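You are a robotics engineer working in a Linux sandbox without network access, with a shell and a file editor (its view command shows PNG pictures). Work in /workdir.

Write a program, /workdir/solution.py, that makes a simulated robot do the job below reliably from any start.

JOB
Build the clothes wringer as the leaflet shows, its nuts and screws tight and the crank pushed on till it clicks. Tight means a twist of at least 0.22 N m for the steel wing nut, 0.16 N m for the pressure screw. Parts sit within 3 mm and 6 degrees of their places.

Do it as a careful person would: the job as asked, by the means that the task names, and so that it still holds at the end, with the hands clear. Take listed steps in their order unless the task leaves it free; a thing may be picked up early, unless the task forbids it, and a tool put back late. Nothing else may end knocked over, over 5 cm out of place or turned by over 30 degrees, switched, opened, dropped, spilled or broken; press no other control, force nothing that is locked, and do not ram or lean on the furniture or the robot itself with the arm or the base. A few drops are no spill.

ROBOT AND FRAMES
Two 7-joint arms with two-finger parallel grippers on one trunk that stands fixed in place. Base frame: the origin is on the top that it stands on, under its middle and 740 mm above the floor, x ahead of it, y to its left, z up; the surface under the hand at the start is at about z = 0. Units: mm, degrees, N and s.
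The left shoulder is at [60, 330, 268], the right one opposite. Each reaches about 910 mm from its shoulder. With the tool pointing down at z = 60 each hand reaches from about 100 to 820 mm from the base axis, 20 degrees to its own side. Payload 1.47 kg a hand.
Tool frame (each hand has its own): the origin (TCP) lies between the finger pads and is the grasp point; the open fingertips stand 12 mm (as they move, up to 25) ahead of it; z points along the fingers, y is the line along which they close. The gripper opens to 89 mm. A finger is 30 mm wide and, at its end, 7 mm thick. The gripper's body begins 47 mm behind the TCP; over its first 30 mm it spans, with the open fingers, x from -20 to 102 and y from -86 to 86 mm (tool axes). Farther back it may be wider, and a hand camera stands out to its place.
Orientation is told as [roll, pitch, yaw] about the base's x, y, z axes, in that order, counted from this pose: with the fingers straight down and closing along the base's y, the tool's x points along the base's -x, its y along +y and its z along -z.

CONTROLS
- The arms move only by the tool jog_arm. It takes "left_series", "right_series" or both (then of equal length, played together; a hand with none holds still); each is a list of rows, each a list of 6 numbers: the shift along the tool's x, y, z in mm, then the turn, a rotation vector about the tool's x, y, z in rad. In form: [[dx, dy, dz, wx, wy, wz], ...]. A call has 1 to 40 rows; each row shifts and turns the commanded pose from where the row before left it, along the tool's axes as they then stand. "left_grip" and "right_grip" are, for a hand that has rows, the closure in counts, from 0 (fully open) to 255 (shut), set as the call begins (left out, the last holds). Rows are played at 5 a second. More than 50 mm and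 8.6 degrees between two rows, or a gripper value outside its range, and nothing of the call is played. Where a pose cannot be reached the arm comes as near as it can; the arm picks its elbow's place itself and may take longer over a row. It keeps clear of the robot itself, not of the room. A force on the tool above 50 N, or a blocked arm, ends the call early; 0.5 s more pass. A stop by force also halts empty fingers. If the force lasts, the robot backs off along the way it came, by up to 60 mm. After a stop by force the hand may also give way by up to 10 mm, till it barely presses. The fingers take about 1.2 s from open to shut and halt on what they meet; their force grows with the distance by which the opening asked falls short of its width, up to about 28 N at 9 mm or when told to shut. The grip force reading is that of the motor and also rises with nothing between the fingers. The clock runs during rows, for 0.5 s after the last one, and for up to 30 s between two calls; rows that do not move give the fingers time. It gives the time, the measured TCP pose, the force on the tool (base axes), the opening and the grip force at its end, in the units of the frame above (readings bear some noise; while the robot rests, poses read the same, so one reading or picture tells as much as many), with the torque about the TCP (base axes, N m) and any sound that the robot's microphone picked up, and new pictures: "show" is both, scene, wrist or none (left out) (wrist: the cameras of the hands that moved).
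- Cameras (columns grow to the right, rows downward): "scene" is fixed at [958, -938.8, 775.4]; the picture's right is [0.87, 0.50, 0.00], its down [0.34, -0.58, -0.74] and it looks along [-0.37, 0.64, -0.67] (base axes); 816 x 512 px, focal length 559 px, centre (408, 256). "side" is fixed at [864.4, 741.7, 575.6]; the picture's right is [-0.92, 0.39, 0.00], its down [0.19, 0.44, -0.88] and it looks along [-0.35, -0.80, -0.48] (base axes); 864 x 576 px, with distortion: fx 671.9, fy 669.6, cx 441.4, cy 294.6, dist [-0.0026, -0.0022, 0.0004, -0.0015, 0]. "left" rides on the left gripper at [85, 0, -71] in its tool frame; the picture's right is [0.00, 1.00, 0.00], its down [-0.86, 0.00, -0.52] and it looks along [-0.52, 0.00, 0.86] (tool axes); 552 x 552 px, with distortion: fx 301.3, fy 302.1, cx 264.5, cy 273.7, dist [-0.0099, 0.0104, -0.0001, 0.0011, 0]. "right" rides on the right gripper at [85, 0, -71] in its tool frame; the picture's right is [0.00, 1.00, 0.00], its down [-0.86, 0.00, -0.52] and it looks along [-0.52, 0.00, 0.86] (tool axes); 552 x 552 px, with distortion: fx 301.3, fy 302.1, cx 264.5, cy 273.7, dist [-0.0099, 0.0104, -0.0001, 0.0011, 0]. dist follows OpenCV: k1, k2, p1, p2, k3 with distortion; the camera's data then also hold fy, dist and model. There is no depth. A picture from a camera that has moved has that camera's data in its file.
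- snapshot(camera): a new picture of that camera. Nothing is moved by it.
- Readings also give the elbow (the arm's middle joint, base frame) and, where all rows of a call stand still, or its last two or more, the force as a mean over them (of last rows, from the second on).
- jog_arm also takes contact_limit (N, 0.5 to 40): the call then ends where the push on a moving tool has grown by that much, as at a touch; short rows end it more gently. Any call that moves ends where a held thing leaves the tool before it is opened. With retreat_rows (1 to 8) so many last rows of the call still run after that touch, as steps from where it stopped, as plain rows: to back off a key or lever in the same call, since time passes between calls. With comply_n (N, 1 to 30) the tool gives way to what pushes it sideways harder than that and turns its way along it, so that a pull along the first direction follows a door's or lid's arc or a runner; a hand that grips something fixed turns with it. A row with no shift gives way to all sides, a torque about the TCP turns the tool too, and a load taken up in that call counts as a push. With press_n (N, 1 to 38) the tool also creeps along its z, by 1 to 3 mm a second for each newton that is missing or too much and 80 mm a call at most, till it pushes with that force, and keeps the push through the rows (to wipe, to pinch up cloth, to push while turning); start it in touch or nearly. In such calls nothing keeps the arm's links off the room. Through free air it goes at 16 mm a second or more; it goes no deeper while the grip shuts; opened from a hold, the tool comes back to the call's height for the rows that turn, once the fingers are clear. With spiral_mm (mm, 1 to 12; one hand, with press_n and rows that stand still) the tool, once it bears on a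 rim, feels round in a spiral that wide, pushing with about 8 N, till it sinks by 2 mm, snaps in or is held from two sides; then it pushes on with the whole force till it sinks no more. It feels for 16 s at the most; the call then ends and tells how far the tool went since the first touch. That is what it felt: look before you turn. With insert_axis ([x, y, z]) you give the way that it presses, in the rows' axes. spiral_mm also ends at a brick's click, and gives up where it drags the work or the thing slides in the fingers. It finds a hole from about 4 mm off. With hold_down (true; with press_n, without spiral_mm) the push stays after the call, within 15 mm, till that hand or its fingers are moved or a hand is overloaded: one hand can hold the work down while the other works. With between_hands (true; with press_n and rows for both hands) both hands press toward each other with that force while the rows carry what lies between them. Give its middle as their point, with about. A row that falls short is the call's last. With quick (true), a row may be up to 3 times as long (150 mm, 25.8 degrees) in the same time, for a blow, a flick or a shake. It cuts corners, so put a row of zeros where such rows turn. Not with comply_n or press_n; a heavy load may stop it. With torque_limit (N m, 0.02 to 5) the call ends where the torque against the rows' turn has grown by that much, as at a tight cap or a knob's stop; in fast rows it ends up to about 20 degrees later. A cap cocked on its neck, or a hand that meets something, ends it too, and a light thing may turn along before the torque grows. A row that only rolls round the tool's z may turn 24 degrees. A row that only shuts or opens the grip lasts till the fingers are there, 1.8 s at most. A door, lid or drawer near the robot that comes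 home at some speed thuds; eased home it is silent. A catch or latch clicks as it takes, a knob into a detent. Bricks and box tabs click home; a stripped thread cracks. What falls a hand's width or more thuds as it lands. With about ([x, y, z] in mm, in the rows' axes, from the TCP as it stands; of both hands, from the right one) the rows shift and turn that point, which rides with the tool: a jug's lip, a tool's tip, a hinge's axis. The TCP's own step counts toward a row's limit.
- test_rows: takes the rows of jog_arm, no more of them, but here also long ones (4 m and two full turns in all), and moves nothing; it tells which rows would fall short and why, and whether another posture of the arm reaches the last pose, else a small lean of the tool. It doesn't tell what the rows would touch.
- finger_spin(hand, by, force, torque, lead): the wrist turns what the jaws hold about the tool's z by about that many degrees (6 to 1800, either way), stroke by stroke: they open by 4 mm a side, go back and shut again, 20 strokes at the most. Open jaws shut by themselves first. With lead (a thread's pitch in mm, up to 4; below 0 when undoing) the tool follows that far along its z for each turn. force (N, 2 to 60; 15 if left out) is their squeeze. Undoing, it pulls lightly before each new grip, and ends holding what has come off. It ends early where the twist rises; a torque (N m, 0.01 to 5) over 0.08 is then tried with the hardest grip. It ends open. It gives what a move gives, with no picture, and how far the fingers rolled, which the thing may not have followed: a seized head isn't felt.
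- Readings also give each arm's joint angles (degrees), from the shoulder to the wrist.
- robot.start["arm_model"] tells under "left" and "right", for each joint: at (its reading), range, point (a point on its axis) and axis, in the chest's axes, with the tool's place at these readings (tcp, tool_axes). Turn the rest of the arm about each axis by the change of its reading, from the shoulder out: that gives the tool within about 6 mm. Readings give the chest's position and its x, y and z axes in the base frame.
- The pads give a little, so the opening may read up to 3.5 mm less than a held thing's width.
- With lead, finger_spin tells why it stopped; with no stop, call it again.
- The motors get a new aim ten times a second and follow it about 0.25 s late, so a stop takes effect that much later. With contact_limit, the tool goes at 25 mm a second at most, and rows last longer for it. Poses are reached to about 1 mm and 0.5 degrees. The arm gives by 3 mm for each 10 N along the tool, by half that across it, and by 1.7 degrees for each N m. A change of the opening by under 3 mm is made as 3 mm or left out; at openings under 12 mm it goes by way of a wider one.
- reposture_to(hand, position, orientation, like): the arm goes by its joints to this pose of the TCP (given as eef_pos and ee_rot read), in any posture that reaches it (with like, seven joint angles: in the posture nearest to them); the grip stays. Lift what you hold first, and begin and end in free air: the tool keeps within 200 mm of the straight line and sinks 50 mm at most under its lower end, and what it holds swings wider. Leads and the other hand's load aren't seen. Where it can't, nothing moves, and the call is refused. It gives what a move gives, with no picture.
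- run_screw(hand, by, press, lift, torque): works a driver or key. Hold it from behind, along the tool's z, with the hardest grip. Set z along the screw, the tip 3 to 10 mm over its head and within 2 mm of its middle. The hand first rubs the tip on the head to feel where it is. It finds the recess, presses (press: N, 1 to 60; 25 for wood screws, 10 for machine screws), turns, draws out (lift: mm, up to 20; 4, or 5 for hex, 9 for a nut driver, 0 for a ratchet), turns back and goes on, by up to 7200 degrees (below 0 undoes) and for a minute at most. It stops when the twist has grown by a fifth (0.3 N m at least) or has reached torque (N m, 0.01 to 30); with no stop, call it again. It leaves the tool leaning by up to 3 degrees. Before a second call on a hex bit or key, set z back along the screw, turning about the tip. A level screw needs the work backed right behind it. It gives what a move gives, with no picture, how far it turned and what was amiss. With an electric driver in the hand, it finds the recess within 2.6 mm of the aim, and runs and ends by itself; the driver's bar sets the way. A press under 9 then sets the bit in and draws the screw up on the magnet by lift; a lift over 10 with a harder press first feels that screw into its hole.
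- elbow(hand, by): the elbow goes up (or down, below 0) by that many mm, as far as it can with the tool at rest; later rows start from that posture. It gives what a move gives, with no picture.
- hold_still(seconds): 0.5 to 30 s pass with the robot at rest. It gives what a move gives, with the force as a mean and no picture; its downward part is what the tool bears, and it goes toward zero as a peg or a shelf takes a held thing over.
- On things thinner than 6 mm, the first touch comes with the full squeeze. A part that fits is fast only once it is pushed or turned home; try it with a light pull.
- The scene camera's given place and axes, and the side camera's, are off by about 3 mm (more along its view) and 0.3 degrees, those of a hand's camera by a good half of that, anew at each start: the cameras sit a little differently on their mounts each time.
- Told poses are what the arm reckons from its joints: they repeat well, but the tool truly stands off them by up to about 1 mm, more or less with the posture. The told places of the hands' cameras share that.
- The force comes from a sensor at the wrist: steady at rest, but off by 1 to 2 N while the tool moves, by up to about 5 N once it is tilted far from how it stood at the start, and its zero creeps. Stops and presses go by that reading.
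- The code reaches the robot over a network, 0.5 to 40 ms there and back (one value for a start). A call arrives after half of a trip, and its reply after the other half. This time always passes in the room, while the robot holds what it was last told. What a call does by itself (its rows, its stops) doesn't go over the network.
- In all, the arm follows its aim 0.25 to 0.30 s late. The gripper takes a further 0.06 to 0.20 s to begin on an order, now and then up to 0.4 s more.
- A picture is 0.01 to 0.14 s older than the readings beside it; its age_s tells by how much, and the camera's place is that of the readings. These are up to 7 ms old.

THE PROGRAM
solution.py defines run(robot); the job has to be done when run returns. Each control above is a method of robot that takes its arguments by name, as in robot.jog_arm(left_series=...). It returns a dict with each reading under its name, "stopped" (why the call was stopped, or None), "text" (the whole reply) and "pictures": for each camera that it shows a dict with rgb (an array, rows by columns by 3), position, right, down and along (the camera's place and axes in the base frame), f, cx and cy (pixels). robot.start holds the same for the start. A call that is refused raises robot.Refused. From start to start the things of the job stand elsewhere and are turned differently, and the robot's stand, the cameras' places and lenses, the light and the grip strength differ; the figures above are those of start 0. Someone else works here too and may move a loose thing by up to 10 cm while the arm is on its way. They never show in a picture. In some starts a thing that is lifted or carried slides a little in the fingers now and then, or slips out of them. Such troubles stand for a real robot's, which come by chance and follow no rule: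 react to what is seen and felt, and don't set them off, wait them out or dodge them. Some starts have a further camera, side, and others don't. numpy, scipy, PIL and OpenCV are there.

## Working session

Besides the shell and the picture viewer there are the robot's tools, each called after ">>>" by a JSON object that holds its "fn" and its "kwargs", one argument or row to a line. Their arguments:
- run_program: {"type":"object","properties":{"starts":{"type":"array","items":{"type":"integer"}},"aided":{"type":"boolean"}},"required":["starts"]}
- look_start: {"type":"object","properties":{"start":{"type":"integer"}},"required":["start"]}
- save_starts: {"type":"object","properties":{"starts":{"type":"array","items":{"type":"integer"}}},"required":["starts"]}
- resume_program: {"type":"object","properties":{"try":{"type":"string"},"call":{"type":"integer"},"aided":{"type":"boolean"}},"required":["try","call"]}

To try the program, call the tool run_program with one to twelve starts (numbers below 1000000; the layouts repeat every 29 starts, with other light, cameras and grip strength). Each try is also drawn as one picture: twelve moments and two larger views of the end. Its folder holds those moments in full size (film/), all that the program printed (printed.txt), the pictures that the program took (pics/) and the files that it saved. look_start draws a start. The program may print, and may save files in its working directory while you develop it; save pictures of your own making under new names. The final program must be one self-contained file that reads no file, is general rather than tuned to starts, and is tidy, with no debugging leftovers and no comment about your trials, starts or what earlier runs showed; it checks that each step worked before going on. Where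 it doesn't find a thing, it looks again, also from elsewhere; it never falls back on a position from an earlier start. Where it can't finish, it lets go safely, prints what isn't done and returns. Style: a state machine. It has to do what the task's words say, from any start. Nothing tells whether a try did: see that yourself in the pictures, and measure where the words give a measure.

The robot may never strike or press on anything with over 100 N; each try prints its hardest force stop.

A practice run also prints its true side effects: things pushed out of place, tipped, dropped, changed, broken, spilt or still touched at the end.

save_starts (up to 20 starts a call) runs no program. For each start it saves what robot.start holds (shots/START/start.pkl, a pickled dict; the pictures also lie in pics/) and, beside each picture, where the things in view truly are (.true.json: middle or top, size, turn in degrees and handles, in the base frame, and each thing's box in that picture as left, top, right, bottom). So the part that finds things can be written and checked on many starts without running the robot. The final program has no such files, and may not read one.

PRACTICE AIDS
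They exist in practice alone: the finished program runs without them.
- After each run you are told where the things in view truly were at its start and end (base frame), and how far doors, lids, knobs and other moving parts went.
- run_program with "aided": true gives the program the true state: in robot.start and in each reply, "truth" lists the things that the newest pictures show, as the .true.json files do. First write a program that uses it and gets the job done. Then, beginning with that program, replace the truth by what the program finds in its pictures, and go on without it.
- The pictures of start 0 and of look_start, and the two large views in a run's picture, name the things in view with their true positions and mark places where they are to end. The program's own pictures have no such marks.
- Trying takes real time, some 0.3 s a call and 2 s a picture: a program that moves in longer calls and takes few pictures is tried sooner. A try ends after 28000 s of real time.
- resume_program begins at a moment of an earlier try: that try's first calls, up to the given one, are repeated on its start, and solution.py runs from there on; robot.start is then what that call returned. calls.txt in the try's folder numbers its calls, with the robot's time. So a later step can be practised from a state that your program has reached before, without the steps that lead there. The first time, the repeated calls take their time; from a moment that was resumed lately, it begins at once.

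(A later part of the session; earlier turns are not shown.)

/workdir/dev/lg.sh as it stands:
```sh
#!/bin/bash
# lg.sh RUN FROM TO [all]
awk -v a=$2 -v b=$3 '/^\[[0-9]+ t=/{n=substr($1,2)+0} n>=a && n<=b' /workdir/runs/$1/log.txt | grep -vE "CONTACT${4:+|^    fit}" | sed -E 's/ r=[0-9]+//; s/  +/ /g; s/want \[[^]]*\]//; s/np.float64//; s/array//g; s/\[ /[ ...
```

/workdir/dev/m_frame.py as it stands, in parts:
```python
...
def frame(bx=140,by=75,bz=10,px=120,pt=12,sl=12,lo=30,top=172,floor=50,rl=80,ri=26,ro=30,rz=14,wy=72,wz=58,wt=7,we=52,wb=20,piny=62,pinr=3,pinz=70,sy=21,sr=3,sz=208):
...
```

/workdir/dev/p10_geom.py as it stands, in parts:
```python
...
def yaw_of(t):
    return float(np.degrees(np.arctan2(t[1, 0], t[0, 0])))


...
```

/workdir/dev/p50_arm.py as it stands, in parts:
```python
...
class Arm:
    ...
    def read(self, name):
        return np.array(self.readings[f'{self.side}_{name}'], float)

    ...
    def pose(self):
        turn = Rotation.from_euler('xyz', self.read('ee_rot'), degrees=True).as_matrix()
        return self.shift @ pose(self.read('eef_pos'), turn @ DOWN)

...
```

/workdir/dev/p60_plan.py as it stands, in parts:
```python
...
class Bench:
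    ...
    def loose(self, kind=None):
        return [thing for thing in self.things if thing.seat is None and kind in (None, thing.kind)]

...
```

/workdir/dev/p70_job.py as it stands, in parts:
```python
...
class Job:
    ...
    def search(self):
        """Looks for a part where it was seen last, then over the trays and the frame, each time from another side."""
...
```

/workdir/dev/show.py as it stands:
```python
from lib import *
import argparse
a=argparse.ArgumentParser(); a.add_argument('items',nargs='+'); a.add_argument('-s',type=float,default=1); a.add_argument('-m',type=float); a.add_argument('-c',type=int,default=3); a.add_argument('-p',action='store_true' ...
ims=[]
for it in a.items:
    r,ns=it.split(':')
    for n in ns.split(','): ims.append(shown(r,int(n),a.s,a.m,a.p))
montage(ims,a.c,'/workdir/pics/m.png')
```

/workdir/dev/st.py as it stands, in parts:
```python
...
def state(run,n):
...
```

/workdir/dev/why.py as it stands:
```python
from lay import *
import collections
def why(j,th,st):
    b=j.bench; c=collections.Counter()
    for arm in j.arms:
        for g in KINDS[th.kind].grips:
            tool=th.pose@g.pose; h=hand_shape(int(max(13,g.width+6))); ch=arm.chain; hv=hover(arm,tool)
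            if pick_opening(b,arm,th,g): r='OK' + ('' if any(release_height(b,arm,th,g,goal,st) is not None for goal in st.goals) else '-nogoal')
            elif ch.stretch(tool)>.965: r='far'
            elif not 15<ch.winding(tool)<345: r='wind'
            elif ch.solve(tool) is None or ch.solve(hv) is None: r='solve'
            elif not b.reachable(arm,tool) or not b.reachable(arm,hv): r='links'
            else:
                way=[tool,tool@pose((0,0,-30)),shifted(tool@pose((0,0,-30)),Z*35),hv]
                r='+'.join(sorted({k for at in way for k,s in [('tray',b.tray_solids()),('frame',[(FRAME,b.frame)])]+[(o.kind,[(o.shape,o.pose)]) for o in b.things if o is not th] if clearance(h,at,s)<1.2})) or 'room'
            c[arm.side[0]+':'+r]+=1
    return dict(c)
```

```bash
cd /workdir/dev; sed -n 1,400p p40_vision.py; ./lg.sh 021_start0 68 90; sed -n 78,90p ../runs/021_start0/calls.txt | cut -c1-250
```

```text
# ---------------------------------------------------------------- pictures

# Each paint as ranges of log(red / green), log(green / blue) and brightness.
PAINTS = {
    'green': ((-0.8, -0.22), (0.05, 0.42), (20, 200)),
    'wood': ((-0.02, 0.22), (0.1, 0.48), (120, 300)),
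    'white': ((-0.06, 0.12), (-0.06, 0.24), (90, 300)),
    'grey': ((-0.2, 0.06), (-0.2, 0.12), (40, 300)),
    'steel': ((-0.18, 0.14), (-0.25, 0.25), (50, 300)),
    'dark': ((-2.0, 2.0), (-2.0, 2.0), (0, 85)),
    'brass': ((-0.02, 0.24), (0.04, 1.5), (60, 300)),
    'brown': ((0.26, 0.55), (0.22, 0.75), (55, 235)),
    'orange': ((0.33, 0.7), (0.2, 0.65), (90, 300)),
    'red': ((0.45, 2.0), (-0.15, 0.2), (70, 300)),
    'blue': ((-0.9, -0.12), (-0.95, -0.22), (25, 300)),
}


def sample(image, pixels):
    spots = np.asarray(pixels, np.float32).reshape(-1, pixels.shape[-2], 2)
    values = cv2.remap(image, spots[..., 0], spots[..., 1], cv2.INTER_LINEAR)
    return values.reshape(pixels.shape[:-1] + image.shape[2:])


def edge_field(tone, blur, faint):
    """Edge directions as doubled angles, of length near 1 wherever the contrast is clear."""
    smooth = cv2.GaussianBlur(tone, (0, 0), blur)
    gx, gy = (cv2.Sobel(smooth, cv2.CV_32F, *order, scale=blur / 8) for order in ((1, 0), (0, 1)))
    terms = np.dstack([np.sum(gx * gx - gy * gy, 2), np.sum(2 * gx * gy, 2), np.sum(gx * gx + gy * gy, 2)])
    terms = cv2.GaussianBlur(terms, (0, 0), 0.7 * blur)
    around = cv2.GaussianBlur(terms[..., 2], (0, 0), 1.5 * blur)
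    field = terms[..., :2] / (0.6 * terms[..., 2] + 0.4 * around + faint ** 2)[..., None]
    return 1.3 * field - 0.8 * cv2.GaussianBlur(field, (0, 0), 3 * blur)


def balance(tangents):
    """Weights that keep a few short edges from being outvoted by many parallel ones."""
    weights = np.sum((unit(tangents) @ unit(tangents).T) ** 8, 1) ** -0.6
    return weights / weights.sum()


class View:
    """A hand camera's picture, freed of distortion, and where it was taken."""

    def __init__(self, picture, opening, mount, shift):
        left, _, right = np.linalg.svd(np.array([picture['right'], picture['down'], picture['along']]).T)
        self.told = shift @ pose(picture['position'], left @ right)
        self.pose, self.tool = self.told @ mount, self.told @ inverse(CAMERA)
        self.focal, self.centre = picture['f'], np.array([picture['cx'], picture['cy']]) - 0.5
        lens, ideal = (np.array([[self.focal, 0, self.centre[0]], [0, fy, self.centre[1]], [0, 0, 1]])
                       for fy in (picture.get('fy', self.focal), self.focal))
        self.size = np.array(picture['rgb'].shape[1::-1])
        maps = cv2.initUndistortRectifyMap(lens, np.asarray(picture.get('dist', np.zeros(5)), float), None, ideal,
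                                           tuple(map(int, self.size)), cv2.CV_32FC1)
        self.rgb = cv2.remap(np.asarray(picture['rgb'], np.float32), *maps, cv2.INTER_LINEAR,
                             borderMode=cv2.BORDER_REPLICATE)
        self.tone = np.sqrt(self.rgb * 255)
        self.smooth = cv2.GaussianBlur(self.tone, (0, 0), 0.7)
        self.hand = hand_shape(int(np.clip(round(opening), 0, 89)), whole=False)
        self.cache = {}

    def field(self, blur):
        if blur not in self.cache:
            self.cache[blur] = edge_field(self.tone, blur, 3.0)
        return self.cache[blur]

    def paint(self, name):
        """For each pixel, from 0 to 1, how well it agrees with a paint."""
        if name not in self.cache:
            smooth = cv2.GaussianBlur(self.rgb, (0, 0), 1.0) + 2
            red, green, blue = np.log(smooth).transpose(2, 0, 1)
            measures = zip((red - green, green - blue, smooth.max(2)), PAINTS[name], (0.08, 0.1, 25))
            self.cache[name] = np.prod([np.clip(1 + np.minimum(value - low, high - value) / soft, 0, 1)
                                        for value, (low, high), soft in measures], 0).astype(np.float32)
        return self.cache[name]

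    def pixels(self, local):
        return self.focal * local[..., :2] / np.maximum(local[..., 2:], 1.0) + self.centre

    def project(self, points):
        return self.pixels(apply(inverse(self.pose), points))

    def shows(self, points, others=()):
        """Which points lie in the picture with neither the hand nor the other things before them."""
        pixels = self.project(points)
        shown = (apply(inverse(self.pose), points)[:, 2] > 25) & np.all((pixels > 5) & (pixels < self.size - 6), 1)
        for (shape, where), margin in zip([(self.hand, self.tool), *others], itertools.chain([2.0], itertools.repeat(0.3))):
            if shown.any():
                into = inverse(where)
                shown[shown] = ~shape.blocks(apply(into, self.pose[:3, 3]), apply(into, points[shown]), margin)
        return shown

    def edges(self, shape, where, others=()):
        """The shape's visible edge points and tangents, in its own axes."""
        eye = apply(inverse(where), self.pose[:3, 3])
        points, tangents = shape.seen(eye)
        shown = self.shows(apply(where, points), others)
        shown &= np.abs(np.sum(unit(points - eye) * unit(tangents), 1)) < 0.97
        return points[shown], tangents[shown]

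    def agreement(self, points, tangents, poses, blur):
        """For each pose of a thing, how well the picture's edges run along its edges, at best 1."""
        local = inverse(self.pose) @ poses
        turned = local[:, :3, :3].transpose(0, 2, 1)
        spots, ways = points @ turned + local[:, None, :3, 3], tangents @ turned
        dx, dy = np.moveaxis(ways[..., :2] - spots[..., :2] / spots[..., 2:] * ways[..., 2:], -1, 0)
        field = sample(self.field(blur), self.pixels(spots))
        along = (field[..., 0] * (dy * dy - dx * dx) - 2 * field[..., 1] * dx * dy) / (dx * dx + dy * dy + 1e-9)
        return along @ balance(tangents)

    def colour(self, shape, where, others=()):
        """How well the picture shows the thing's paints where it would be."""
        points = apply(where, shape.inner)
        shown = self.shows(points, others)
        if not shown.any():
            return 0.5
        pixels, paints = self.project(points[shown]), shape.paints[shown]
        shares = [sample(self.paint(paint), pixels[paints == paint]).mean() for paint in set(paints)]
        return float(np.prod(shares) ** (1 / len(shares)))

    def constraints(self, shape, where, reach, others=()):
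        """Rows that tie small moves of the thing and of the camera to the edges found within reach (px)."""
        points, tangents = self.edges(shape, where, others)
        if len(points) < 6:
            return np.zeros((0, 12)), np.zeros(0)
        local = inverse(self.pose) @ where
        spots, ways = apply(local, points), tangents @ local[:3, :3].T
        slope = spots[:, :2] / spots[:, 2:]
        along = unit(ways[:, :2] - slope * ways[:, 2:])
        across = np.c_[-along[:, 1], along[:, 0]]
        steps = np.arange(-reach - 1, reach + 1.01, 0.5)
        line = self.pixels(spots)[:, None] + steps[:, None] * across[:, None]
        profile = sum(sample(self.smooth, line + shift * along[:, None]) for shift in (-1, 0, 1)) / 3
        contrast = np.linalg.norm(profile[:, 2:] - profile[:, :-2], axis=2)
        before, here, after = contrast[:, :-2], contrast[:, 1:-1], contrast[:, 2:]
        peaks = np.where((here >= before) & (here > after), here * np.exp(-0.8 * (steps[2:-2] / reach) ** 2), 0)
        best = np.arange(len(points)), peaks.argmax(1)
        bend = np.minimum(before[best] - 2 * here[best] + after[best], -1e-6)
        offset = steps[2:-2][best[1]] + np.clip(0.25 * (before[best] - after[best]) / bend, -0.5, 0.5)
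        weight = np.clip((np.where(peaks[best] > 0, here[best], 0) - 3) / 10, 0, 1)
        weight *= np.clip(1 - (offset / (reach + 0.5)) ** 2, 0, 1) ** 2 / (1 + (offset / max(0.5, reach / 3)) ** 2)
        weight = np.sqrt(weight * min(1.0, 60 / len(points))) / 0.5
        pull = self.focal / spots[:, 2:] * np.c_[across, -np.sum(across * slope, 1)]
        own = pull @ local[:3, :3]
        return np.c_[own, np.cross(points, own), -pull, -np.cross(spots, pull)] * weight[:, None], offset * weight


def spread(x, y, z, roll, pitch, yaw):
    """How uncertain a pose is along and about its own axes, from mm and degrees."""
    return np.r_[x, y, z, np.radians([roll, pitch, yaw])]


def twists(steps):
    poses = np.tile(np.eye(4), (len(steps), 1, 1))
    poses[:, :3, 3], poses[:, :3, :3] = steps[:, :3], Rotation.from_rotvec(steps[:, 3:]).as_matrix()
    return poses


def align(views, shape, where, doubt, others=()):
    """Searches the poses about a guess for the one whose edges agree best with the pictures."""
    sights = []
    for view in views:
        points, tangents = view.edges(shape, where, others)
        every = len(points) // 120 + 1
        if len(points) >= 8:
            sights.append(functools.partial(view.agreement, points[::every], tangents[::every]))
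    if not sights:
        return where
    found, random = [], np.random.default_rng(0)
    for stages in (((2.5, 1.0, 700), (2.5, 0.4, 300), (1.0, 0.2, 300), (1.0, 0.08, 200)),
                   ((1.0, 1.2, 2500), (1.0, 0.3, 700), (1.0, 0.1, 300))):
        parents = np.zeros((1, 6))
        for blur, scale, count in stages:
            steps = np.vstack([parents, parents[random.integers(len(parents), size=count)]
                               + random.normal(size=(count, 6)) * scale])
            poses = where @ twists(steps * doubt)
            scores = np.mean([agreement(poses, blur) for agreement in sights], 0) - 0.006 * np.sum(steps ** 2, 1)
            parents = steps[np.argsort(-scores)[:16]]
        found.append((scores.max(), poses[scores.argmax()]))
    return max(found, key=lambda best: best[0])[1]


def refine(views, shape, where, prior, doubt, others=(), reaches=(2.5, 2.0, 1.5, 1.5)):
    """Fits a pose to the edges in the pictures, drawn toward a prior of the given doubt."""
    for reach in reaches:
        normal, right = np.diag(doubt ** -2.0), -untwist(inverse(prior) @ where) / doubt ** 2
        for view in views:
            rows, offsets = view.constraints(shape, where, reach, others)
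            normal, right = normal + rows[:, :6].T @ rows[:, :6], right + rows[:, :6].T @ offsets
        where = where @ twist(np.linalg.solve(normal, right))
    return where


def likeness(view, shape, where, others=()):
    """From 0 to 1, how much the picture shows this thing at this pose; None if it is mostly out of sight."""
    points, tangents = view.edges(shape, where, others)
    if len(points) < np.clip(0.2 * len(shape.seen(apply(inverse(where), view.pose[:3, 3]))[0]), 8, 40):
        return None
    edges = float(view.agreement(points, tangents, where[None], 1.0)[0])
    return edges * (0.5 + 0.5 * view.colour(shape, where, others)) if len(shape.inner) else edges


def track(view, shape, guess, doubt, others=(), earlier=()):
    """The pose near a guess at which a picture and earlier ones show the thing, and its likeness there."""
    views = [*earlier, view]
    where = refine(views, shape, align(views, shape, guess, doubt, others), guess, doubt, others)
    return where, likeness(view, shape, where, others) or 0.0


def calibrate(views, frame):
    """Fits a camera's seat on its hand together with the frame's pose, from pictures taken all round."""
    mount, level = np.zeros(6), flat(*frame[:2, 3], 0, yaw_of(frame))
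    doubt = np.r_[spread(20, 20, 0.4, 0.1, 0.1, 5), spread(1.5, 1.5, 2.2, 0.2, 0.2, 0.2)]
    for view in views:
        view.pose = view.told
    seen = [track(view, FRAME, level, spread(4, 4, 2, 0.2, 0.2, 0.7))[0] for view in views]
    for reach in (2, 3, 2.5, 2, 2, 1.5, 1.5, 1.5):
        normal, right = np.diag(doubt ** -2.0), -np.r_[untwist(inverse(level) @ frame), mount] / doubt ** 2
        for view, where in zip(views, seen):
            rows, offsets = view.constraints(FRAME, where, reach)
            offsets = offsets + rows[:, :6] @ untwist(inverse(frame) @ where)
            normal, right = normal + rows.T @ rows, right + rows.T @ offsets
        step = np.linalg.solve(normal, right)
        frame, mount = frame @ twist(step[:6]), mount + step[6:]
        seen = [frame] * len(views)
        for view in views:
            view.pose = view.told @ twist(mount)
    return twist(mount), frame


def sweep(view, shape, lying, centre, half_span, period, count):
    """Slides and turns the thing's outline over a top view of the table; gives the poses that agree best."""
    points, tangents = shape.seen(apply(inverse(lying), (0, 0, 1e4)))
    points, tangents = apply(lying, points), tangents @ lying[:3, :3].T
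    lengths = np.linalg.norm(tangents[:, :2], axis=1)
    nearness = np.exp(-((points[:, 2, None] - points[:, 2]) / 6) ** 2)
    height = points[np.argmax(nearness @ lengths), 2]
    level = (lengths > 0.3) & (np.abs(points[:, 2] - height) < 12)
    weights = balance(tangents[level, :2]) * np.sqrt(lengths[level])
    points, tangents = points[level, :2] @ (1, 1j), unit(tangents[level, :2]) @ (1, 1j)
    inner = apply(lying, shape.inner)[:, :2] @ (1, 1j)
    radius = np.abs(points).max()
    cell = float(np.clip(radius / 16, 1.0, 2.5))
    size = cv2.getOptimalDFTSize(int(2 * (half_span + radius) / cell))
    axis = (np.arange(size) - size // 2) * cell
    ground = np.dstack([*np.meshgrid(centre[0] + axis, centre[1] + axis), np.full((size, size), height)])
    pixels = view.project(ground)
    inside = cv2.erode(np.all((pixels > 2) & (pixels < view.size - 3), 2).astype(np.uint8), np.ones((7, 7)))
    field = edge_field(sample(view.smooth, pixels), 1.0, 4.0) * inside[..., None]
    layers = [(fft.fft2(field[..., 0] + 1j * field[..., 1]), points, -tangents ** 2 * weights / weights.sum(), 2)]
    for paint in set(shape.paints):
        mine = inner[shape.paints == paint]
        layers.append((fft.fft2(sample(view.paint(paint), pixels) - 1), mine, np.full(len(mine), 0.5 / len(inner)), 0))
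    yaws = np.linspace(0, period, max(1, int(np.radians(period) * radius / (2.5 * cell))), endpoint=False)
    scores = np.empty((len(yaws), size, size), np.float32)
    for index, turn in enumerate(np.exp(1j * np.radians(yaws))):
        total = 0
        for spectrum, spots, weights, power in layers:
            stamp, cells = np.zeros((size, size), np.complex64), np.round(spots * turn / cell)
            np.add.at(stamp, (cells.imag.astype(int), cells.real.astype(int)), weights * turn ** power)
            total = total + spectrum * np.conj(fft.fft2(stamp))
        scores[index] = fft.ifft2(total).real
    scores[:, np.abs(axis) > half_span] = scores[:, :, np.abs(axis) > half_span] = -1
    found, near = [], int(np.ceil(max(5.0, 0.15 * radius) / cell))
    for _ in range(count):
        index, row, column = np.unravel_index(scores.argmax(), scores.shape)
        found.append((float(scores[index, row, column]), flat(*ground[row, column, :2], 0, yaws[index]) @ lying))
        scores[np.abs(wrap(yaws - yaws[index], period)) < 25,
               max(row - near, 0):row + near + 1, max(column - near, 0):column + near + 1] = -1
    return found
[68 t=167] insert: far feed board 
 t168 h 11.1/12.4 off [0.4 1. 1.7]  F [-0. 0.3 0.1] T [-0.01 -0.02 -0.01] 
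 t169 h 9.8/11.2 off [-0.2 1. 0.6]  F [-0.5 0.1 0.1] T [-0. -0.07 -0.04] 
 t170 h 8.7/10.0 off [0.2 0.8 0.6]  F [-0.3 0.2 0.1] T [-0.02 -0.03 -0.02] 
 STOP t172 h 4.6/4.4 off [-0.3 0.8 2.]  F [0.2 -0.3 0.1] T [-0.05 0.01 0.07] 
 t174 h 4.7/3.5 off [-0.1 0.7 1.8]  F [0.3 0.2 0.9] T [0.02 -0.15 -0.] 
 t175 h 4.9/2.4 off [-0.1 0.6 1.5]  F [-0.7 -1.9 4.] T [0. -0.26 0.3] 
[74 t=175] let_go: far feed board 
[76 t=178] check: far feed board 
 #77 jog_arm ['right hand out of reach, approached as far as the arm can: row 4 (row 4: the arm is stretched; short by 18.0 mm and 1.0 degrees)']
 fit v80 board d [0.86 2.46 4.09 0.78 -2.71 0.89] like 0.78
 fit v80 board d [2.09 1.39 5.84 0.11 -2.73 0.87] like 1.02
 INSPECT far feed board like 0.89 [0.86 2.46 4.09 0.78 -2.71 0.89]
 TRUTH board in frame [-0.7 -50.4 84.] yaw 94.0 tilt 3 minus mine [0.5 0.9 1.8] frame err [-0.6 -0.4] 93.8
[80 t=185] rub_board: far feed board 
[87 t=214] check: far feed board 
 fit v89 board d [1.22 1.32 5.74 0.16 -2.75 0.9] like 1.02
 fit v89 board d [1.35 1.3 5.81 0.16 -2.67 0.94] like 1.03
 INSPECT far feed board like 1.16 [1.22 1.32 5.74 0.16 -2.75 0.9]
 TRUTH board in frame [-1.7 -50.3 84.] yaw 94.0 tilt 3 minus mine [-0.6 -0.5 0.1] frame err [-0.6 -0.4] 93.8
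[89 t=218] rub_board: far feed board 
78 180.9 s jog_arm
79 185.1 s jog_arm
80 185.2 s snapshot
81 189.8 s jog_arm
82 192.8 s jog_arm
83 195.6 s jog_arm
84 204.3 s jog_arm
85 210.9 s jog_arm
86 211.9 s jog_arm
87 213.5 s jog_arm
88 217.7 s jog_arm
89 217.7 s snapshot
90 222.3 s jog_arm
```

```bash
cd /workdir/dev; cat lay.py; cat > t70.py <<'EOF'
from why import *
from st import state
j=state('021_start1',26); b=j.bench
for t in b.loose('board'): print(t.pose[:3,3], Rotation.from_matrix(t.pose[:3,:3]).as_euler('xyz',degrees=True))
print({k:(v[:2,3],yaw_of(v)) for k,v in b.trays.items()}, b.frame[:3,3])
th=max(b.loose('board'),key=lambda t:t.pose[1,3])
print(why(j,th,j.todo[0]))
print([(t.kind,t.pose[:3,3].round()) for t in b.things if t.pose[1,3]>0])
EOF
python t70.py; python show.py 021_start1:52 -s 2 -p
```

```text
from st import *
import re
def layouts():
    out={}
    for r in sorted(glob.glob('/workdir/runs/01[6-9]_start*')+glob.glob('/workdir/runs/02[1-9]_start*')):
        r=os.path.basename(r); s=int(r.split('start')[1])%29
        try: L=open(f'/workdir/runs/{r}/log.txt').read()
        except: continue
        m=re.findall(r'\[(\d+) t=\d+ r=\d+\] choose',L)
        if m and L.startswith('[0 '): out[s]=(r,int(m[0]))
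    return dict(sorted(out.items()))
def fresh(r,n):
    j=state(r,n); b=j.bench; b.failed=[]; b.things=[t for t in b.things if t.seat is None]; j.todo=list(STEPS); j.setbacks=0; return j
def build_to(j,name):
    b=j.bench
    while j.todo[0].name!=name:
        st=j.todo.pop(0); th=b.loose(st.kind)[0]
        th.seat=flat(0,np.sign(st.goals[0][1,3])*53,78,0) if st.kind=='board' else st.goals[0]
    b.set_frame(b.frame)
def desc(p): return f"{p.arm.side[0]} g{p.grip.pose[:3,3].round()} lean{180-tilt_of(p.grip.pose):.0f} c{p.grip.cost:.1f} op{p.opening:.0f} tip{tilt_of(p.goal):.0f} rel{p.release}"
[592.67 248.3   20.55] [ 3.28 -4.47 -0.44]
[ 532.53 -582.52   20.03] [-0.01  0.01  0.13]
{1: (array([524.61, 144.34]), 0.0), 0: (array([ 632.67, -164.56]), 2.678551197052002), -1: (array([ 532.11, -476.66]), 180.0)} [ 446.11 -175.66    0.01]
{'l:wind': 13, 'l:tray': 5, 'l:beam+tray': 11, 'l:beam': 6, 'l:OK-nogoal': 1, 'r:far': 34, 'r:beam+tray': 2}
[('beam', array([525., 182.,  22.])), ('board', array([593., 248.,  21.])), ('bar', array([525., 113.,  20.])), ('pan', array([523.,  46.,  14.]))]
```

View /workdir/pics/m.png

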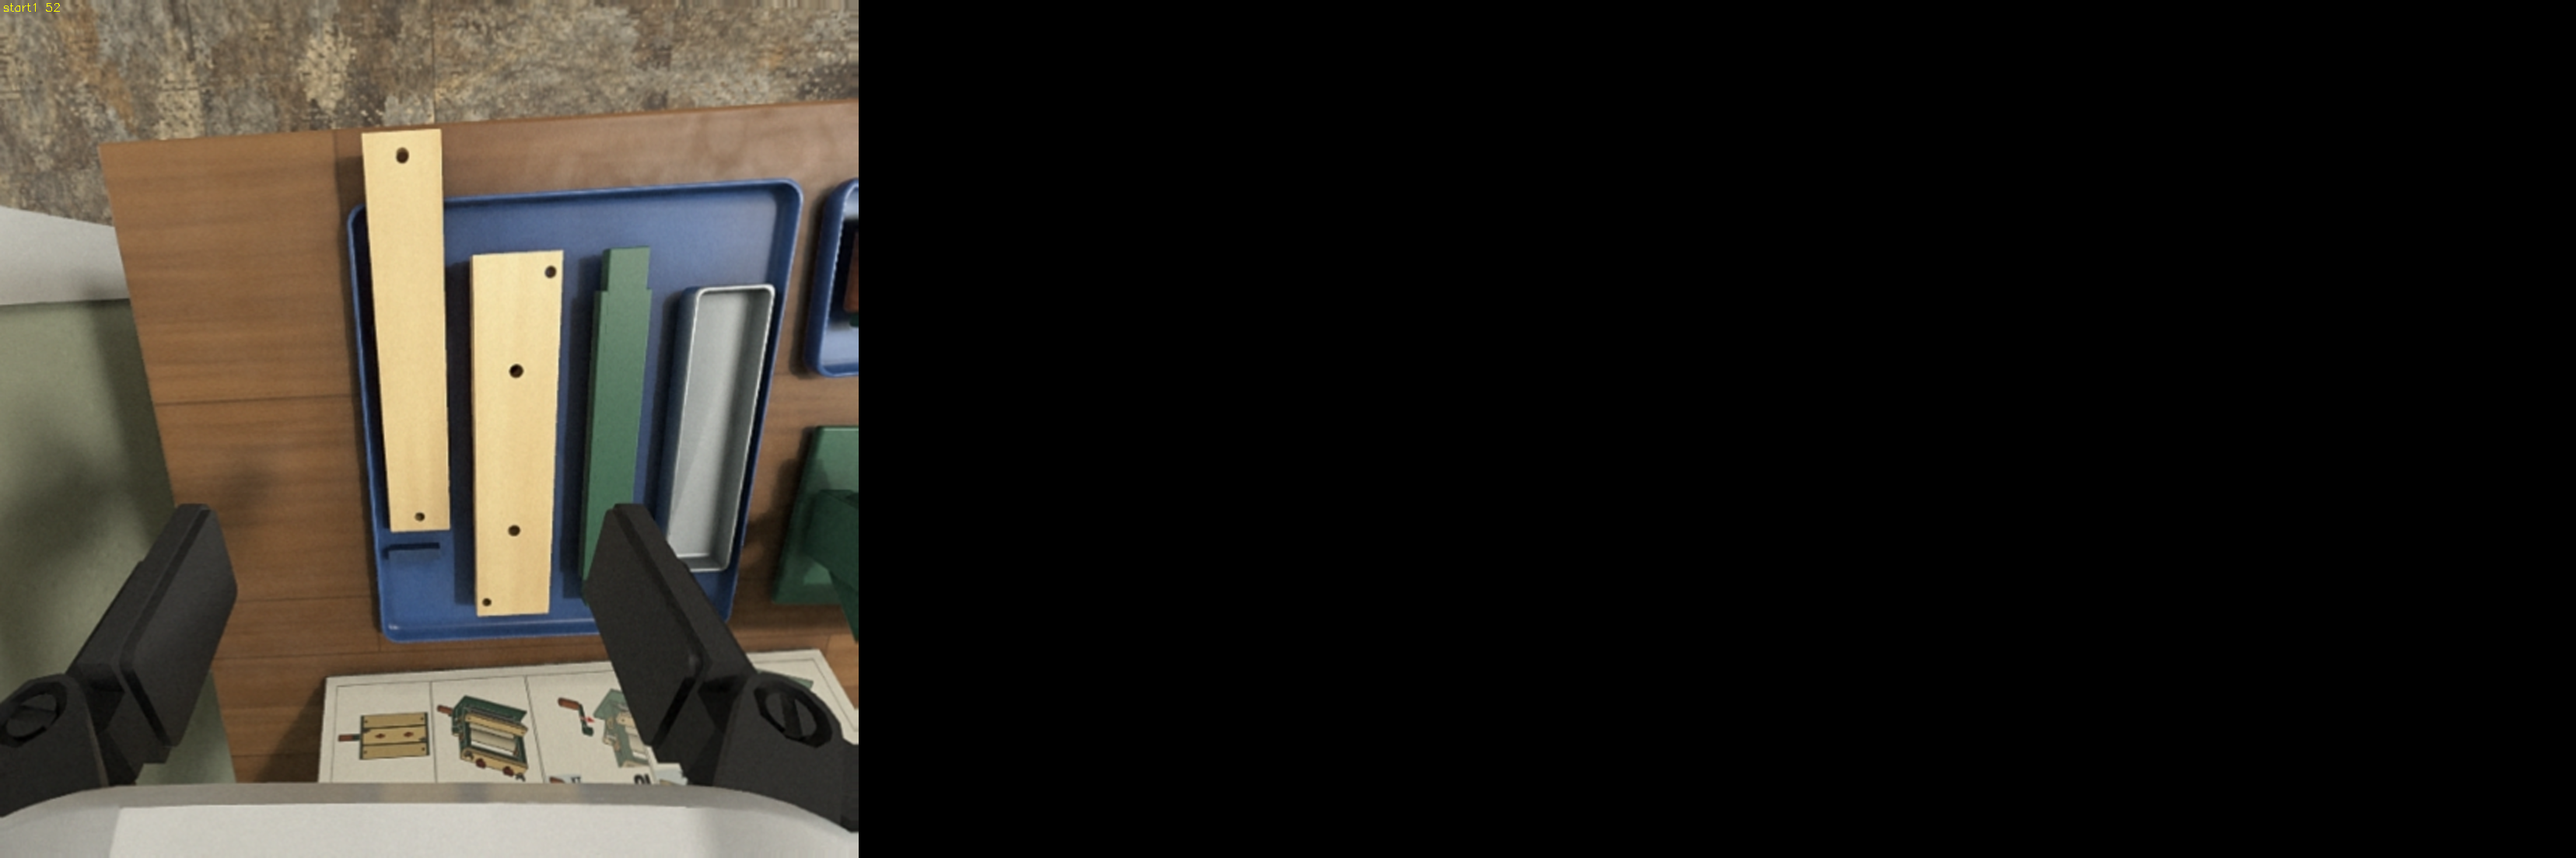

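```bash
cd /workdir/dev; grep -E "^\[|Setback|INSPECT|TRUTH|does not|Not done|is to be|MEAS" ../runs/021_start9/log.txt | cut -c1-150 | sed -n 5,34p; echo; grep -E "Setback|INSPECT|does not|Not done|is to be|MEAS|leant|hang_crank|measure_fr" ../runs/021_start{3,13,26}/log.txt | cut -c1-170; cat > t71.py <<'EOF'
import re,glob
for f in sorted(glob.glob('/workdir/runs/0[12]*_start*/log.txt')):
    L=open(f).read().split('\n')
    for i,l in enumerate(L):
        if 'let_go:' in l and 'board' in l:
            prev=[x for x in L[i-3:i] if ' h ' in x]
            if not prev: continue
            tr=next((x for x in L[i:i+25] if 'TRUTH board' in x),'')
            m=re.search(r'in frame (\[.*?\])',tr)
            print(f[14:25], re.sub(r'\s+',' ',re.sub(r'want \[.*?\]','',prev[-1]))[:110], m and m.group(1))
EOF
python t71.py | tail -75
```

```text
[27 t=79 r=282] approach: near feed board ('left', array([-20.  ,  -3.67,  15.27]), np.float64(0.0), 51.6, 0.0, True, 20)
    TRUTH board in frame [426.7 -92.7  19.8] yaw 180.0 tilt 0 minus mine [-0.8  0.1 -0.1] frame err [-0.4 -0.1] 90.1
[32 t=99 r=332] take: near feed board 
[35 t=105 r=351] carry: near feed board (45.2, array([-0.7 ,  0.  , -0.9 , -0.01, -0.09, -0.02]))
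[42 t=118 r=396] insert: near feed board 
[47 t=125 r=419] let_go: near feed board 
[49 t=129 r=431] check: near feed board 
    INSPECT near feed board like 1.04 [-0.82  1.57  4.72  0.45 -2.11  0.81]
    TRUTH board in frame [ 0.1 54.3 84. ] yaw 91.0 tilt 3 minus mine [-0.4  0.2  1.3] frame err [-0.4 -0.1] 90.1
[52 t=138 r=459] rub_board: near feed board 
[61 t=166 r=544] check: near feed board 
    INSPECT near feed board like 1.01 [-1.22 -0.22  0.11  0.71  0.1   0.06]
    TRUTH board in frame [ 0.1 53.3 78. ] yaw 90.0 tilt 0 minus mine [-0.3  0.1  0. ] frame err [-0.4 -0.1] 90.1
[63 t=169 r=554] choose: far feed board 
[63 t=169 r=554] approach: far feed board ('right', array([-20.  ,   3.67,  15.27]), np.float64(0.0), 59.6, 0.0, True, 20)
    TRUTH board in frame [-402.3  -92.7   20. ] yaw -179.0 tilt 0 minus mine [-1.5  0.3 -0.2] frame err [-0.4 -0.1] 90.1
[67 t=176 r=575] take: far feed board 
[70 t=182 r=594] carry: far feed board (45.6, array([ 0.5 , -0.4 , -0.6 ,  0.1 ,  0.09, -0.02]))
[78 t=196 r=647] insert: far feed board 
[83 t=202 r=676] let_go: far feed board 
[85 t=206 r=686] check: far feed board 
    INSPECT far feed board like 1.18 [-0.3   2.11  5.68  0.06 -2.3   0.95]
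    TRUTH board in frame [  0.8 -49.7  83.9] yaw 91.0 tilt 3 minus mine [-0.7  0.4  0.2] frame err [-0.4 -0.1] 90.1
[87 t=210 r=698] rub_board: far feed board 
[94 t=238 r=792] check: far feed board 
    INSPECT far feed board like 1.17 [-1.15  2.19  5.49  0.06 -2.09  1.11]
    TRUTH board in frame [ -0.2 -49.7  83.9] yaw 91.0 tilt 3 minus mine [-0.7  0.2  0.4] frame err [-0.4 -0.1] 90.1
[96 t=242 r=807] rub_board: far feed board 
[103 t=270 r=916] check: far feed board 
    INSPECT far feed board like 1.17 [-1.15  2.23  5.49  0.05 -2.12  1.09]

../runs/021_start3/log.txt:    INSPECT near feed board like 1.01 [-0.07  0.48  1.85 -0.35 -0.38 -0.47]
../runs/021_start3/log.txt:Setback: the right arm did not arrive: stopped in row 5 (right hand): the held thing left the tool; the commanded pose is now the measured one
../runs/021_start3/log.txt:    INSPECT far feed board like 1.09 [ 0.21 -0.17  0.68  0.79  0.09 -0.06]
../runs/021_start13/log.txt:    INSPECT right bearing like 1.40 [-0.27  0.05 -1.48 -0.18  0.45 -0.21]
../runs/021_start13/log.txt:    INSPECT left bearing like 1.29 [ 0.   -0.24 -3.08  0.09 -1.47  0.47]
../runs/021_start13/log.txt:    INSPECT plain roller like 1.00 [ 1.54 -0.17  1.34 -0.   -0.34  0.08]
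../runs/021_start13/log.txt:    INSPECT crank roller like 0.93 [ 0.89 -0.89  0.9   0.   -0.18 -0.04]
../runs/021_start13/log.txt:[123 t=276 r=966] measure_frame: crank 
../runs/021_start13/log.txt:    MEASURED minus old [-0.3   0.58 -0.08  0.03 -0.03 -0.05]
../runs/021_start13/log.txt:    INSPECT crank like 0.99 [ 2.03 -0.21 -0.27 -0.46  2.66  3.  ]
../runs/021_start13/log.txt:[174 t=370 r=1296] hang_crank: crank 
../runs/021_start13/log.txt:    INSPECT crank like 0.91 [ 1.14  0.18  0.23 -1.5   1.86  3.88]
../runs/021_start13/log.txt:    INSPECT crank like 0.84 [-1.02  0.3   0.07  2.52  1.25  2.27]
../runs/021_start13/log.txt:[206 t=437 r=1557] hang_crank: crank 
../runs/021_start13/log.txt:    INSPECT crank like 0.90 [-0.86  0.31  0.16  1.58  1.29  2.27]
../runs/021_start26/log.txt:    INSPECT right bearing like 1.15 [ 0.28  0.11 -0.74  0.39  0.23  0.3 ]
../runs/021_start26/log.txt:    INSPECT left bearing like 1.10 [-0.5   0.33 -1.89 -0.6   1.51  0.67]
../runs/021_start26/log.txt:    INSPECT plain roller like 0.80 [-0.99 -0.24  1.29  0.    0.33 -0.01]
../runs/021_start26/log.txt:    INSPECT crank roller like 0.96 [ 0.71 -0.61  0.54 -0.   -0.09  0.07]
../runs/021_start26/log.txt:Setback: the left arm was stopped: stopped in row 4 (left hand): the held thing left the tool; the commanded pose is now the measured one
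../runs/021_start26/log.txt:   #132 jog_arm  ['the left upper arm leant on something, up to 7 N']
../runs/021_start26/log.txt:    INSPECT near feed board like 1.02 [ 0.5  -0.18  1.02  0.03 -0.48 -0.08]
../runs/021_start26/log.txt:Setback: the right arm did not arrive: stopped in row 4 (right hand): the held thing left the tool; the commanded pose is now the measured one
../runs/021_start26/log.txt:    INSPECT far feed board like 1.12 [-0.62 -0.26  0.45 -0.3   0.03  0.03]
../runs/021_start26/log.txt:    INSPECT crank like 0.89 [-0.1  -0.64 -0.58  6.18  1.55  0.61]
../runs/021_start26/log.txt:[231 t=478 r=1830] hang_crank: crank 
../runs/021_start26/log.txt:    INSPECT crank like 0.84 [-0.27 -0.11 -0.74  4.33  2.07  0.9 ]
../runs/021_start26/log.txt:    INSPECT crank like 0.93 [-0.24 -0.33  1.17  4.16  0.05 -0.37]
../runs/021_start26/log.txt:[266 t=548 r=2288] hang_crank: crank 
../runs/021_start26/log.txt:    INSPECT crank like 0.91 [-0.17 -0.25  0.69 -2.06 -0.63 -0.39]
016_start0/  t1903 h -4.2/-5.0 off [0.8 0. 0.2] F [0.1 0. 0.1] T [-0.02 -0.04 0. ]  [414.4 -93.2   9.3]
016_start0/  t1934 h -4.0/-5.0 off [ 0.2 0.3 -0.2] F [-0.1 -0. 0.1] T [ 0.04 -0.01 0.01]  [413.5 -92.1   9.3]
016_start0/  t1964 h -3.7/-5.0 off [-0.6 0.2 0.5] F [ 0. -0.1 0.1] T [-0.01 0. 0.01]  [413.6 -91.1   9.3]
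016_start0/  t1995 h -4.0/-5.0 off [-0.3 0.8 -0. ] F [ 0.1 -0.1 -0.1] T [0.04 0.03 0.01]  None
016_start14  t1280 h 0.1/0.0 off [ 0.3 0.4 -0.2] F [0.5 1. 0.3] T [ 0.04 0.03 -0.06]  [-0.2 52.  77.5]
016_start14  t1350 h 1.7/-0.1 off [-0. -1. -0.4] F [-0.3 -0.2 0.6] T [ 0.04 -0.02 -0.01]  [  1.5 -52.1  77.5]
016_start23  t1813 h 0.5/0.0 off [ 0.1 0.1 -0.4] F [-0.2 1.3 0.9] T [-0.01 0.08 -0.2 ]  [-1.6 52.3 76.5]
016_start23  t1920 h -0.0/-0.9 off [-1.4 -1.2 -0.1] F [-0.4 -1.9 0.6] T [-0.06 -0.05 -0.1 ]  [ -1.4 -52.7  77. ]
016_start26  STOP t1299 h 0.7/1.4 off [-0.5 -0.7 -0.1] F [ 0.1 -0.6 0.4] T [-0.01 0.03 0.04]  [-0.9 50.6 78.1]
016_start26  t1336 h -1.6/-2.6 off [-0.3 -0.3 -0. ] F [-0.8 0.3 3.5] T [ 0.04 -0.23 0.02]  [416.  -43.   21.2]
016_start26  t1411 h 2.6/0.9 off [ 0.1 -0.2 -0.5] F [-1.2 0.6 3.7] T [-0.04 -0.38 0.03]  [-422.8  -63.4   19.5]
016_start26  STOP t1454 h 0.5/0.7 off [-1.9 -1.7 -0.3] F [ 0.6 -3.7 1.7] T [-0.05 -0.02 0.02]  [ -2.  -53.5  78.4]
016_start3/  t1249 h -0.7/-1.8 off [-0.9 0.4 -0.2] F [ 0.2 -0.4 3.6] T [0.02 0.18 0. ]  [425.3 -76.4  20.4]
016_start3/  t1303 h -0.1/-1.9 off [ 0.1 0.2 -0.3] F [-0.6 0.8 3.7] T [-0.12 -0.27 0.03]  [426.3 -75.4  20.4]
016_start3/  t1337 h 0.3/-0.0 off [-0. 0.8 -0.6] F [-0.8 1.6 1. ] T [0.05 0.11 0.05]  [ 1.6 51.9 78.6]
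016_start3/  t1397 h 0.8/-0.8 off [ 0.3 -0.5 -0.8] F [0.1 0.1 3.3] T [-0.12 0.04 -0.07]  [-417.5  -95.5   20.3]
016_start3/  t1485 h 1.0/0.0 off [ 0.1 -0.9 -0.3] F [-2.4 0.5 0.4] T [ 0. -0.02 -0.01]  [ -1.1 -52.1  78.4]
016_start4/  t1257 h -0.0/-0.0 off [-0.2 -0.1 -0.2] F [-0.2 0.3 0.6] T [ 0.02 -0.04 0.12]  [-1.1 51.3 76.8]
016_start5/  t1295 h 0.5/-0.6 off [ 0.5 -0.2 0.3] F [-0.2 -0.4 3.2] T [-0.07 0.17 0.08]  [405.6 -44.5  20.4]
016_start5/  t1354 h 0.6/-0.4 off [ 0.6 -0.6 0. ] F [-0.4 0.4 3.2] T [ 0.03 -0.31 -0.01]  [404.6 -46.6  20.4]
016_start5/  t1471 h 2.8/-0.1 off [ 1.7 0.2 -0.7] F [-0.7 1.6 3.2] T [-0.01 -0.14 -0.08]  [-0.1 52.3 79.1]
016_start7/  STOP t1309 h 0.5/0.4 off [-0. 0.2 -0.2] F [-2.1 1.2 0.8] T [-0.03 0.01 0.02]  [-0.4 52.5 78.5]
016_start9/  t1427 h 0.2/-0.9 off [-0.5 0.2 -0.3] F [-0.7 -0.1 3.2] T [ 0.03 -0.14 -0.01]  [416.5 -92.   18.8]
016_start9/  t1479 h -0.4/-0.5 off [-0. -0.4 0. ] F [ 0.3 -0.5 0.3] T [-0.03 0.04 0.05]  [-0.3 53.6 77. ]
016_start9/  t1524 h 0.4/-0.4 off [-0.1 0.6 0.1] F [-1. 0.3 2.8] T [0.04 0.32 0.02]  [ -0.5 -51.4  76.9]
018_start0/  t104 h 1.7/0.0 off [ 0.2 -0.5 -0.1] F [ 0.8 -2.3 0.3] T [-0.04 0.08 0.16]  [-0.8 53.  77.9]
018_start0/  t164 h 1.0/-0.1 off [-2.9 -1.5 -0.3] F [-2.5 -2. 1.6] T [-0.05 -0.12 -0.08]  [  0.3 -51.3  78. ]
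018_start14  t101 h 0.2/0.0 off [-0.3 0.5 -0.3] F [0.2 1.6 0.2] T [ 0.11 -0.02 0.03]  [ 1.9 51.8 77.9]
018_start14  t146 h 1.2/-0.9 off [ 0.4 -0.6 0.4] F [-0.4 -0.3 3.7] T [ 0.02 -0.09 0.03]  [  0.5 -53.2  77.9]
018_start22  t100 h 0.8/-0.0 off [ 0.3 0.7 -0.2] F [-1.1 1.3 0.3] T [ 0.05 -0.05 0.1 ]  [-0.3 53.  78. ]
018_start22  t145 h 0.9/-0.2 off [-0.2 -0.5 0.7] F [ 0.3 -0.5 3.3] T [-0.01 0.23 0.04]  [-403.2 -120.    20.1]
018_start22  t179 h 0.5/0.0 off [-0. -1. -0.6] F [ 0.3 -1.1 0.8] T [-0.06 0.03 -0.01]  [ -1.3 -51.8  77.9]
018_start23  t101 h 0.8/-0.0 off [-0.2 -0.1 0.5] F [-0.1 -0.1 0.2] T [0. 0. 0.02]  [-0.4 52.3 77.7]
018_start23  t146 h 0.7/-1.5 off [-0.2 -1.5 -0.2] F [ 0.1 -1.8 3.6] T [-0.09 -0.1 0.04]  [ -0.2 -52.7  78. ]
018_start26  t290 h -1.0/-1.8 off [ 0.3 0.3 -0.5] F [-0.1 0.2 3.3] T [ 0.09 -0.13 0.05]  [427.6 -42.8  20. ]
018_start26  t375 h 0.7/0.0 off [ 1.1 -0.7 -0.4] F [-0.5 -2. 0. ] T [-0.06 0.04 0.05]  [-0.2 51.5 78. ]
018_start26  t420 h 0.8/0.0 off [-0.4 -1.7 -0.1] F [-1.4 -2.2 1.7] T [ 0.01 -0.02 0.03]  [  0.7 -53.5  78.1]
018_start4/  t289 h 0.8/0.0 off [ 0.3 -0.3 0.7] F [ 0.2 -0.7 0.2] T [ 0.01 -0.01 0.15]  [-0.2 52.4 78.1]
018_start4/  t334 h 0.1/-1.7 off [0.5 1.2 0.2] F [0.9 2.6 1.7] T [ 0.1 0.07 -0.04]  [  0.5 -53.7  78. ]
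018_start5/  STOP t102 h 0.9/0.9 off [0.3 1.1 0. ] F [-0.1 2. 1.3] T [0.04 0.1 0.08]  [-0.  52.2 78.1]
018_start5/  STOP t146 h 0.8/0.7 off [-0.3 0.8 0.2] F [2.2 1.3 1.2] T [-0.04 -0.04 0.1 ]  [  0.7 -52.8  78. ]
018_start9/  t111 h 0.4/-0.0 off [ 0.2 -0.9 0.2] F [ 0. -0.6 0.2] T [ 0.02 -0.02 -0.13]  [ 0.9 53.2 78. ]
018_start9/  t160 h 0.2/0.0 off [-0.3 0.1 -0.5] F [0.1 0.1 0.3] T [0.03 0.03 0.02]  [ -0.2 -51.8  77.9]
019_start11  t1265 h 0.9/-0.0 off [ 0. -0.1 -0.3] F [-0.2 -0.3 1.6] T [-0.05 -0.06 -0.02]  [-0.2 53.2 78.1]
019_start11  t1327 h 1.9/0.0 off [-0.4 -1.8 -0.4] F [-1. -1.6 3. ] T [-0.13 -0.16 0.09]  [  1.  -52.7  78. ]
019_start12  t1404 h 0.6/-0.0 off [-0.4 -0.1 0. ] F [-0.6 0.6 0.4] T [ 0.06 0.05 -0.07]  [-0.4 52.9 78.1]
019_start12  t1466 h 1.0/0.0 off [0.5 1.5 0.1] F [-0.7 1.4 0.9] T [ 0.08 -0.03 0.07]  [  0.3 -52.3  78. ]
019_start13  t1316 h 0.9/-0.0 off [ 0.2 0.5 -0.1] F [-0.2 1.8 1. ] T [ 0.07 -0.08 0.13]  [-0.3 51.9 78.1]
019_start13  t1363 h 0.3/-1.1 off [ 0.3 -0.6 0.8] F [ 0.7 -1.3 3.2] T [-0.1 0. -0. ]  [  0.1 -52.2  78. ]
019_start17  t1302 h 1.4/0.0 off [ 0.2 -0.5 -0. ] F [-0.3 -2.2 0.8] T [-0.07 0.02 -0.01]  [ 0.2 53.1 78.1]
019_start17  t1344 h 0.9/-0.0 off [ 0.3 0.3 -0.3] F [ 0.4 -0.7 0.5] T [-0.01 0.07 0.06]  [ -1.4 -51.   78. ]
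019_start18  t1564 h 1.4/-0.2 off [ 1.1 -0.5 -1. ] F [ 0.7 -1.9 3.7] T [-0.06 0.38 -0.07]  [ 2.  53.3 84. ]
019_start18  t1614 h 1.4/-0.6 off [-0.3 1.4 0.8] F [0.1 2.1 2.9] T [0.08 0.13 0.05]  [  1.2 -53.8  78. ]
019_start20  t1426 h 1.0/-0.0 off [ 0.2 -0.3 -0.1] F [-0.2 -0.4 -0.1] T [-0.04 0. -0.05]  [ 0.2 52.1 78.2]
019_start20  t1488 h 2.1/1.1 off [ 0.3 -0.9 0.2] F [0.2 0.9 2.9] T [ 0.06 0.12 -0.09]  [ -0.7 -53.1  78. ]
019_start21  t1414 h -0.5/0.0 off [ 0.2 0.5 -0.3] F [0.1 1.9 1.1] T [ 0.07 0.1 -0.21]  [-0.3 53.2 78. ]
019_start21  t1458 h 1.5/0.4 off [ 0.1 -0.3 -0.3] F [-0.6 1. 3.4] T [0.01 0.16 0.06]  [  1.5 -52.9  78.1]
019_start24  t1313 h 1.5/-0.0 off [ 0. -0.5 0.3] F [-0. -0.2 0. ] T [-0.01 -0. -0.01]  [-0.3 53.3 78.1]
019_start24  t1355 h 0.4/0.0 off [ 0.3 0. -0.1] F [ 0. -0.8 1. ] T [-0.02 0.02 -0.05]  [ -0.6 -52.2  78. ]
019_start25  t1275 h 0.6/0.0 off [ 0. -0.3 -0.5] F [ 0.1 -0.7 0.3] T [0.01 0.01 0.05]  [-1.2 53.9 78. ]
019_start25  t1319 h 1.5/0.0 off [-0.9 0.3 -0. ] F [-0.5 -2. 1.3] T [-0.08 0.09 0.1 ]  [ -0.7 -52.3  78. ]
019_start27  t1264 h -0.1/0.0 off [-0.2 0.6 -0.4] F [0.1 0.5 0.1] T [ 0.01 -0.05 0.04]  [ 0.8 51.6 77.9]
019_start27  t1309 h 1.0/0.0 off [ 0.1 -0.7 -0. ] F [-0.4 1.3 3.3] T [-0.02 -0.01 0.07]  [  1.5 -54.4  78.1]
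019_start28  t1355 h 1.9/-0.3 off [ 0.3 -1.8 0. ] F [ 0.5 -1. 3.1] T [-0.06 -0.11 -0.07]  [ 0.7 53.4 78.1]
019_start28  t1399 h 0.0/-0.0 off [ 0.2 -0.5 0.3] F [ 0.2 -0.7 0.1] T [-0.01 0.07 0.05]  [ -0.3 -52.6  77.9]
021_start0/  t128 h -0.4/-1.3 off [-0.3 -0.7 0.2] F [ 0.4 -1.6 1.5] T [-0.03 0.04 -0.09]  [ 0.2 52.8 77.9]
021_start0/  t175 h 4.9/2.4 off [-0.1 0.6 1.5] F [-0.7 -1.9 4. ] T [ 0. -0.26 0.3 ]  [ -0.7 -50.4  84. ]
021_start1/  t123 h 4.9/3.8 off [ 0.3 -0.4 -0.5] F [-2. 2. 2.7] T [-0.01 -0.06 0.06]  [ 0.  52.1 78. ]
021_start26  t324 h 1.9/0.0 off [ 0.8 -0.7 -0.3] F [ 2.5 -0.4 1.1] T [0.01 0.05 0.01]  [ 0.7 53.  78.1]
021_start26  t387 h 0.6/-0.0 off [ 0.3 -1.6 0.1] F [-0.1 -0.9 0.4] T [-0. 0.03 -0.01]  [  0.7 -53.1  78.1]
021_start3/  t127 h 1.8/-0.7 off [-0.4 1. -0.9] F [1.2 0.2 4.6] T [ 0.01 0.2 -0. ]  [-0.7 53.1 78.1]
021_start3/  t173 h 1.2/0.1 off [-0. -0. 0.3] F [-0.6 0.1 3.1] T [ 0.12 0.17 -0.05]  [-418.8  -92.1   19.6]
021_start3/  t230 h 0.5/-2.1 off [-0.5 0.4 -0.5] F [-2. -3.1 4.8] T [ 0. -0.1 -0.04]  [ -0.3 -52.9  77.9]
021_start9/  t125 h 2.9/2.3 off [-0.5 -2. 1.2] F [-0.1 0.3 3.2] T [-0.02 0.29 -0.26]  [ 0.1 54.3 84. ]
021_start9/  t202 h 6.3/5.2 off [-0.2 -1.6 1. ] F [-0.2 1.7 2.8] T [ 0.05 0.1 -0. ]  [  0.8 -49.7  83.9]
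```

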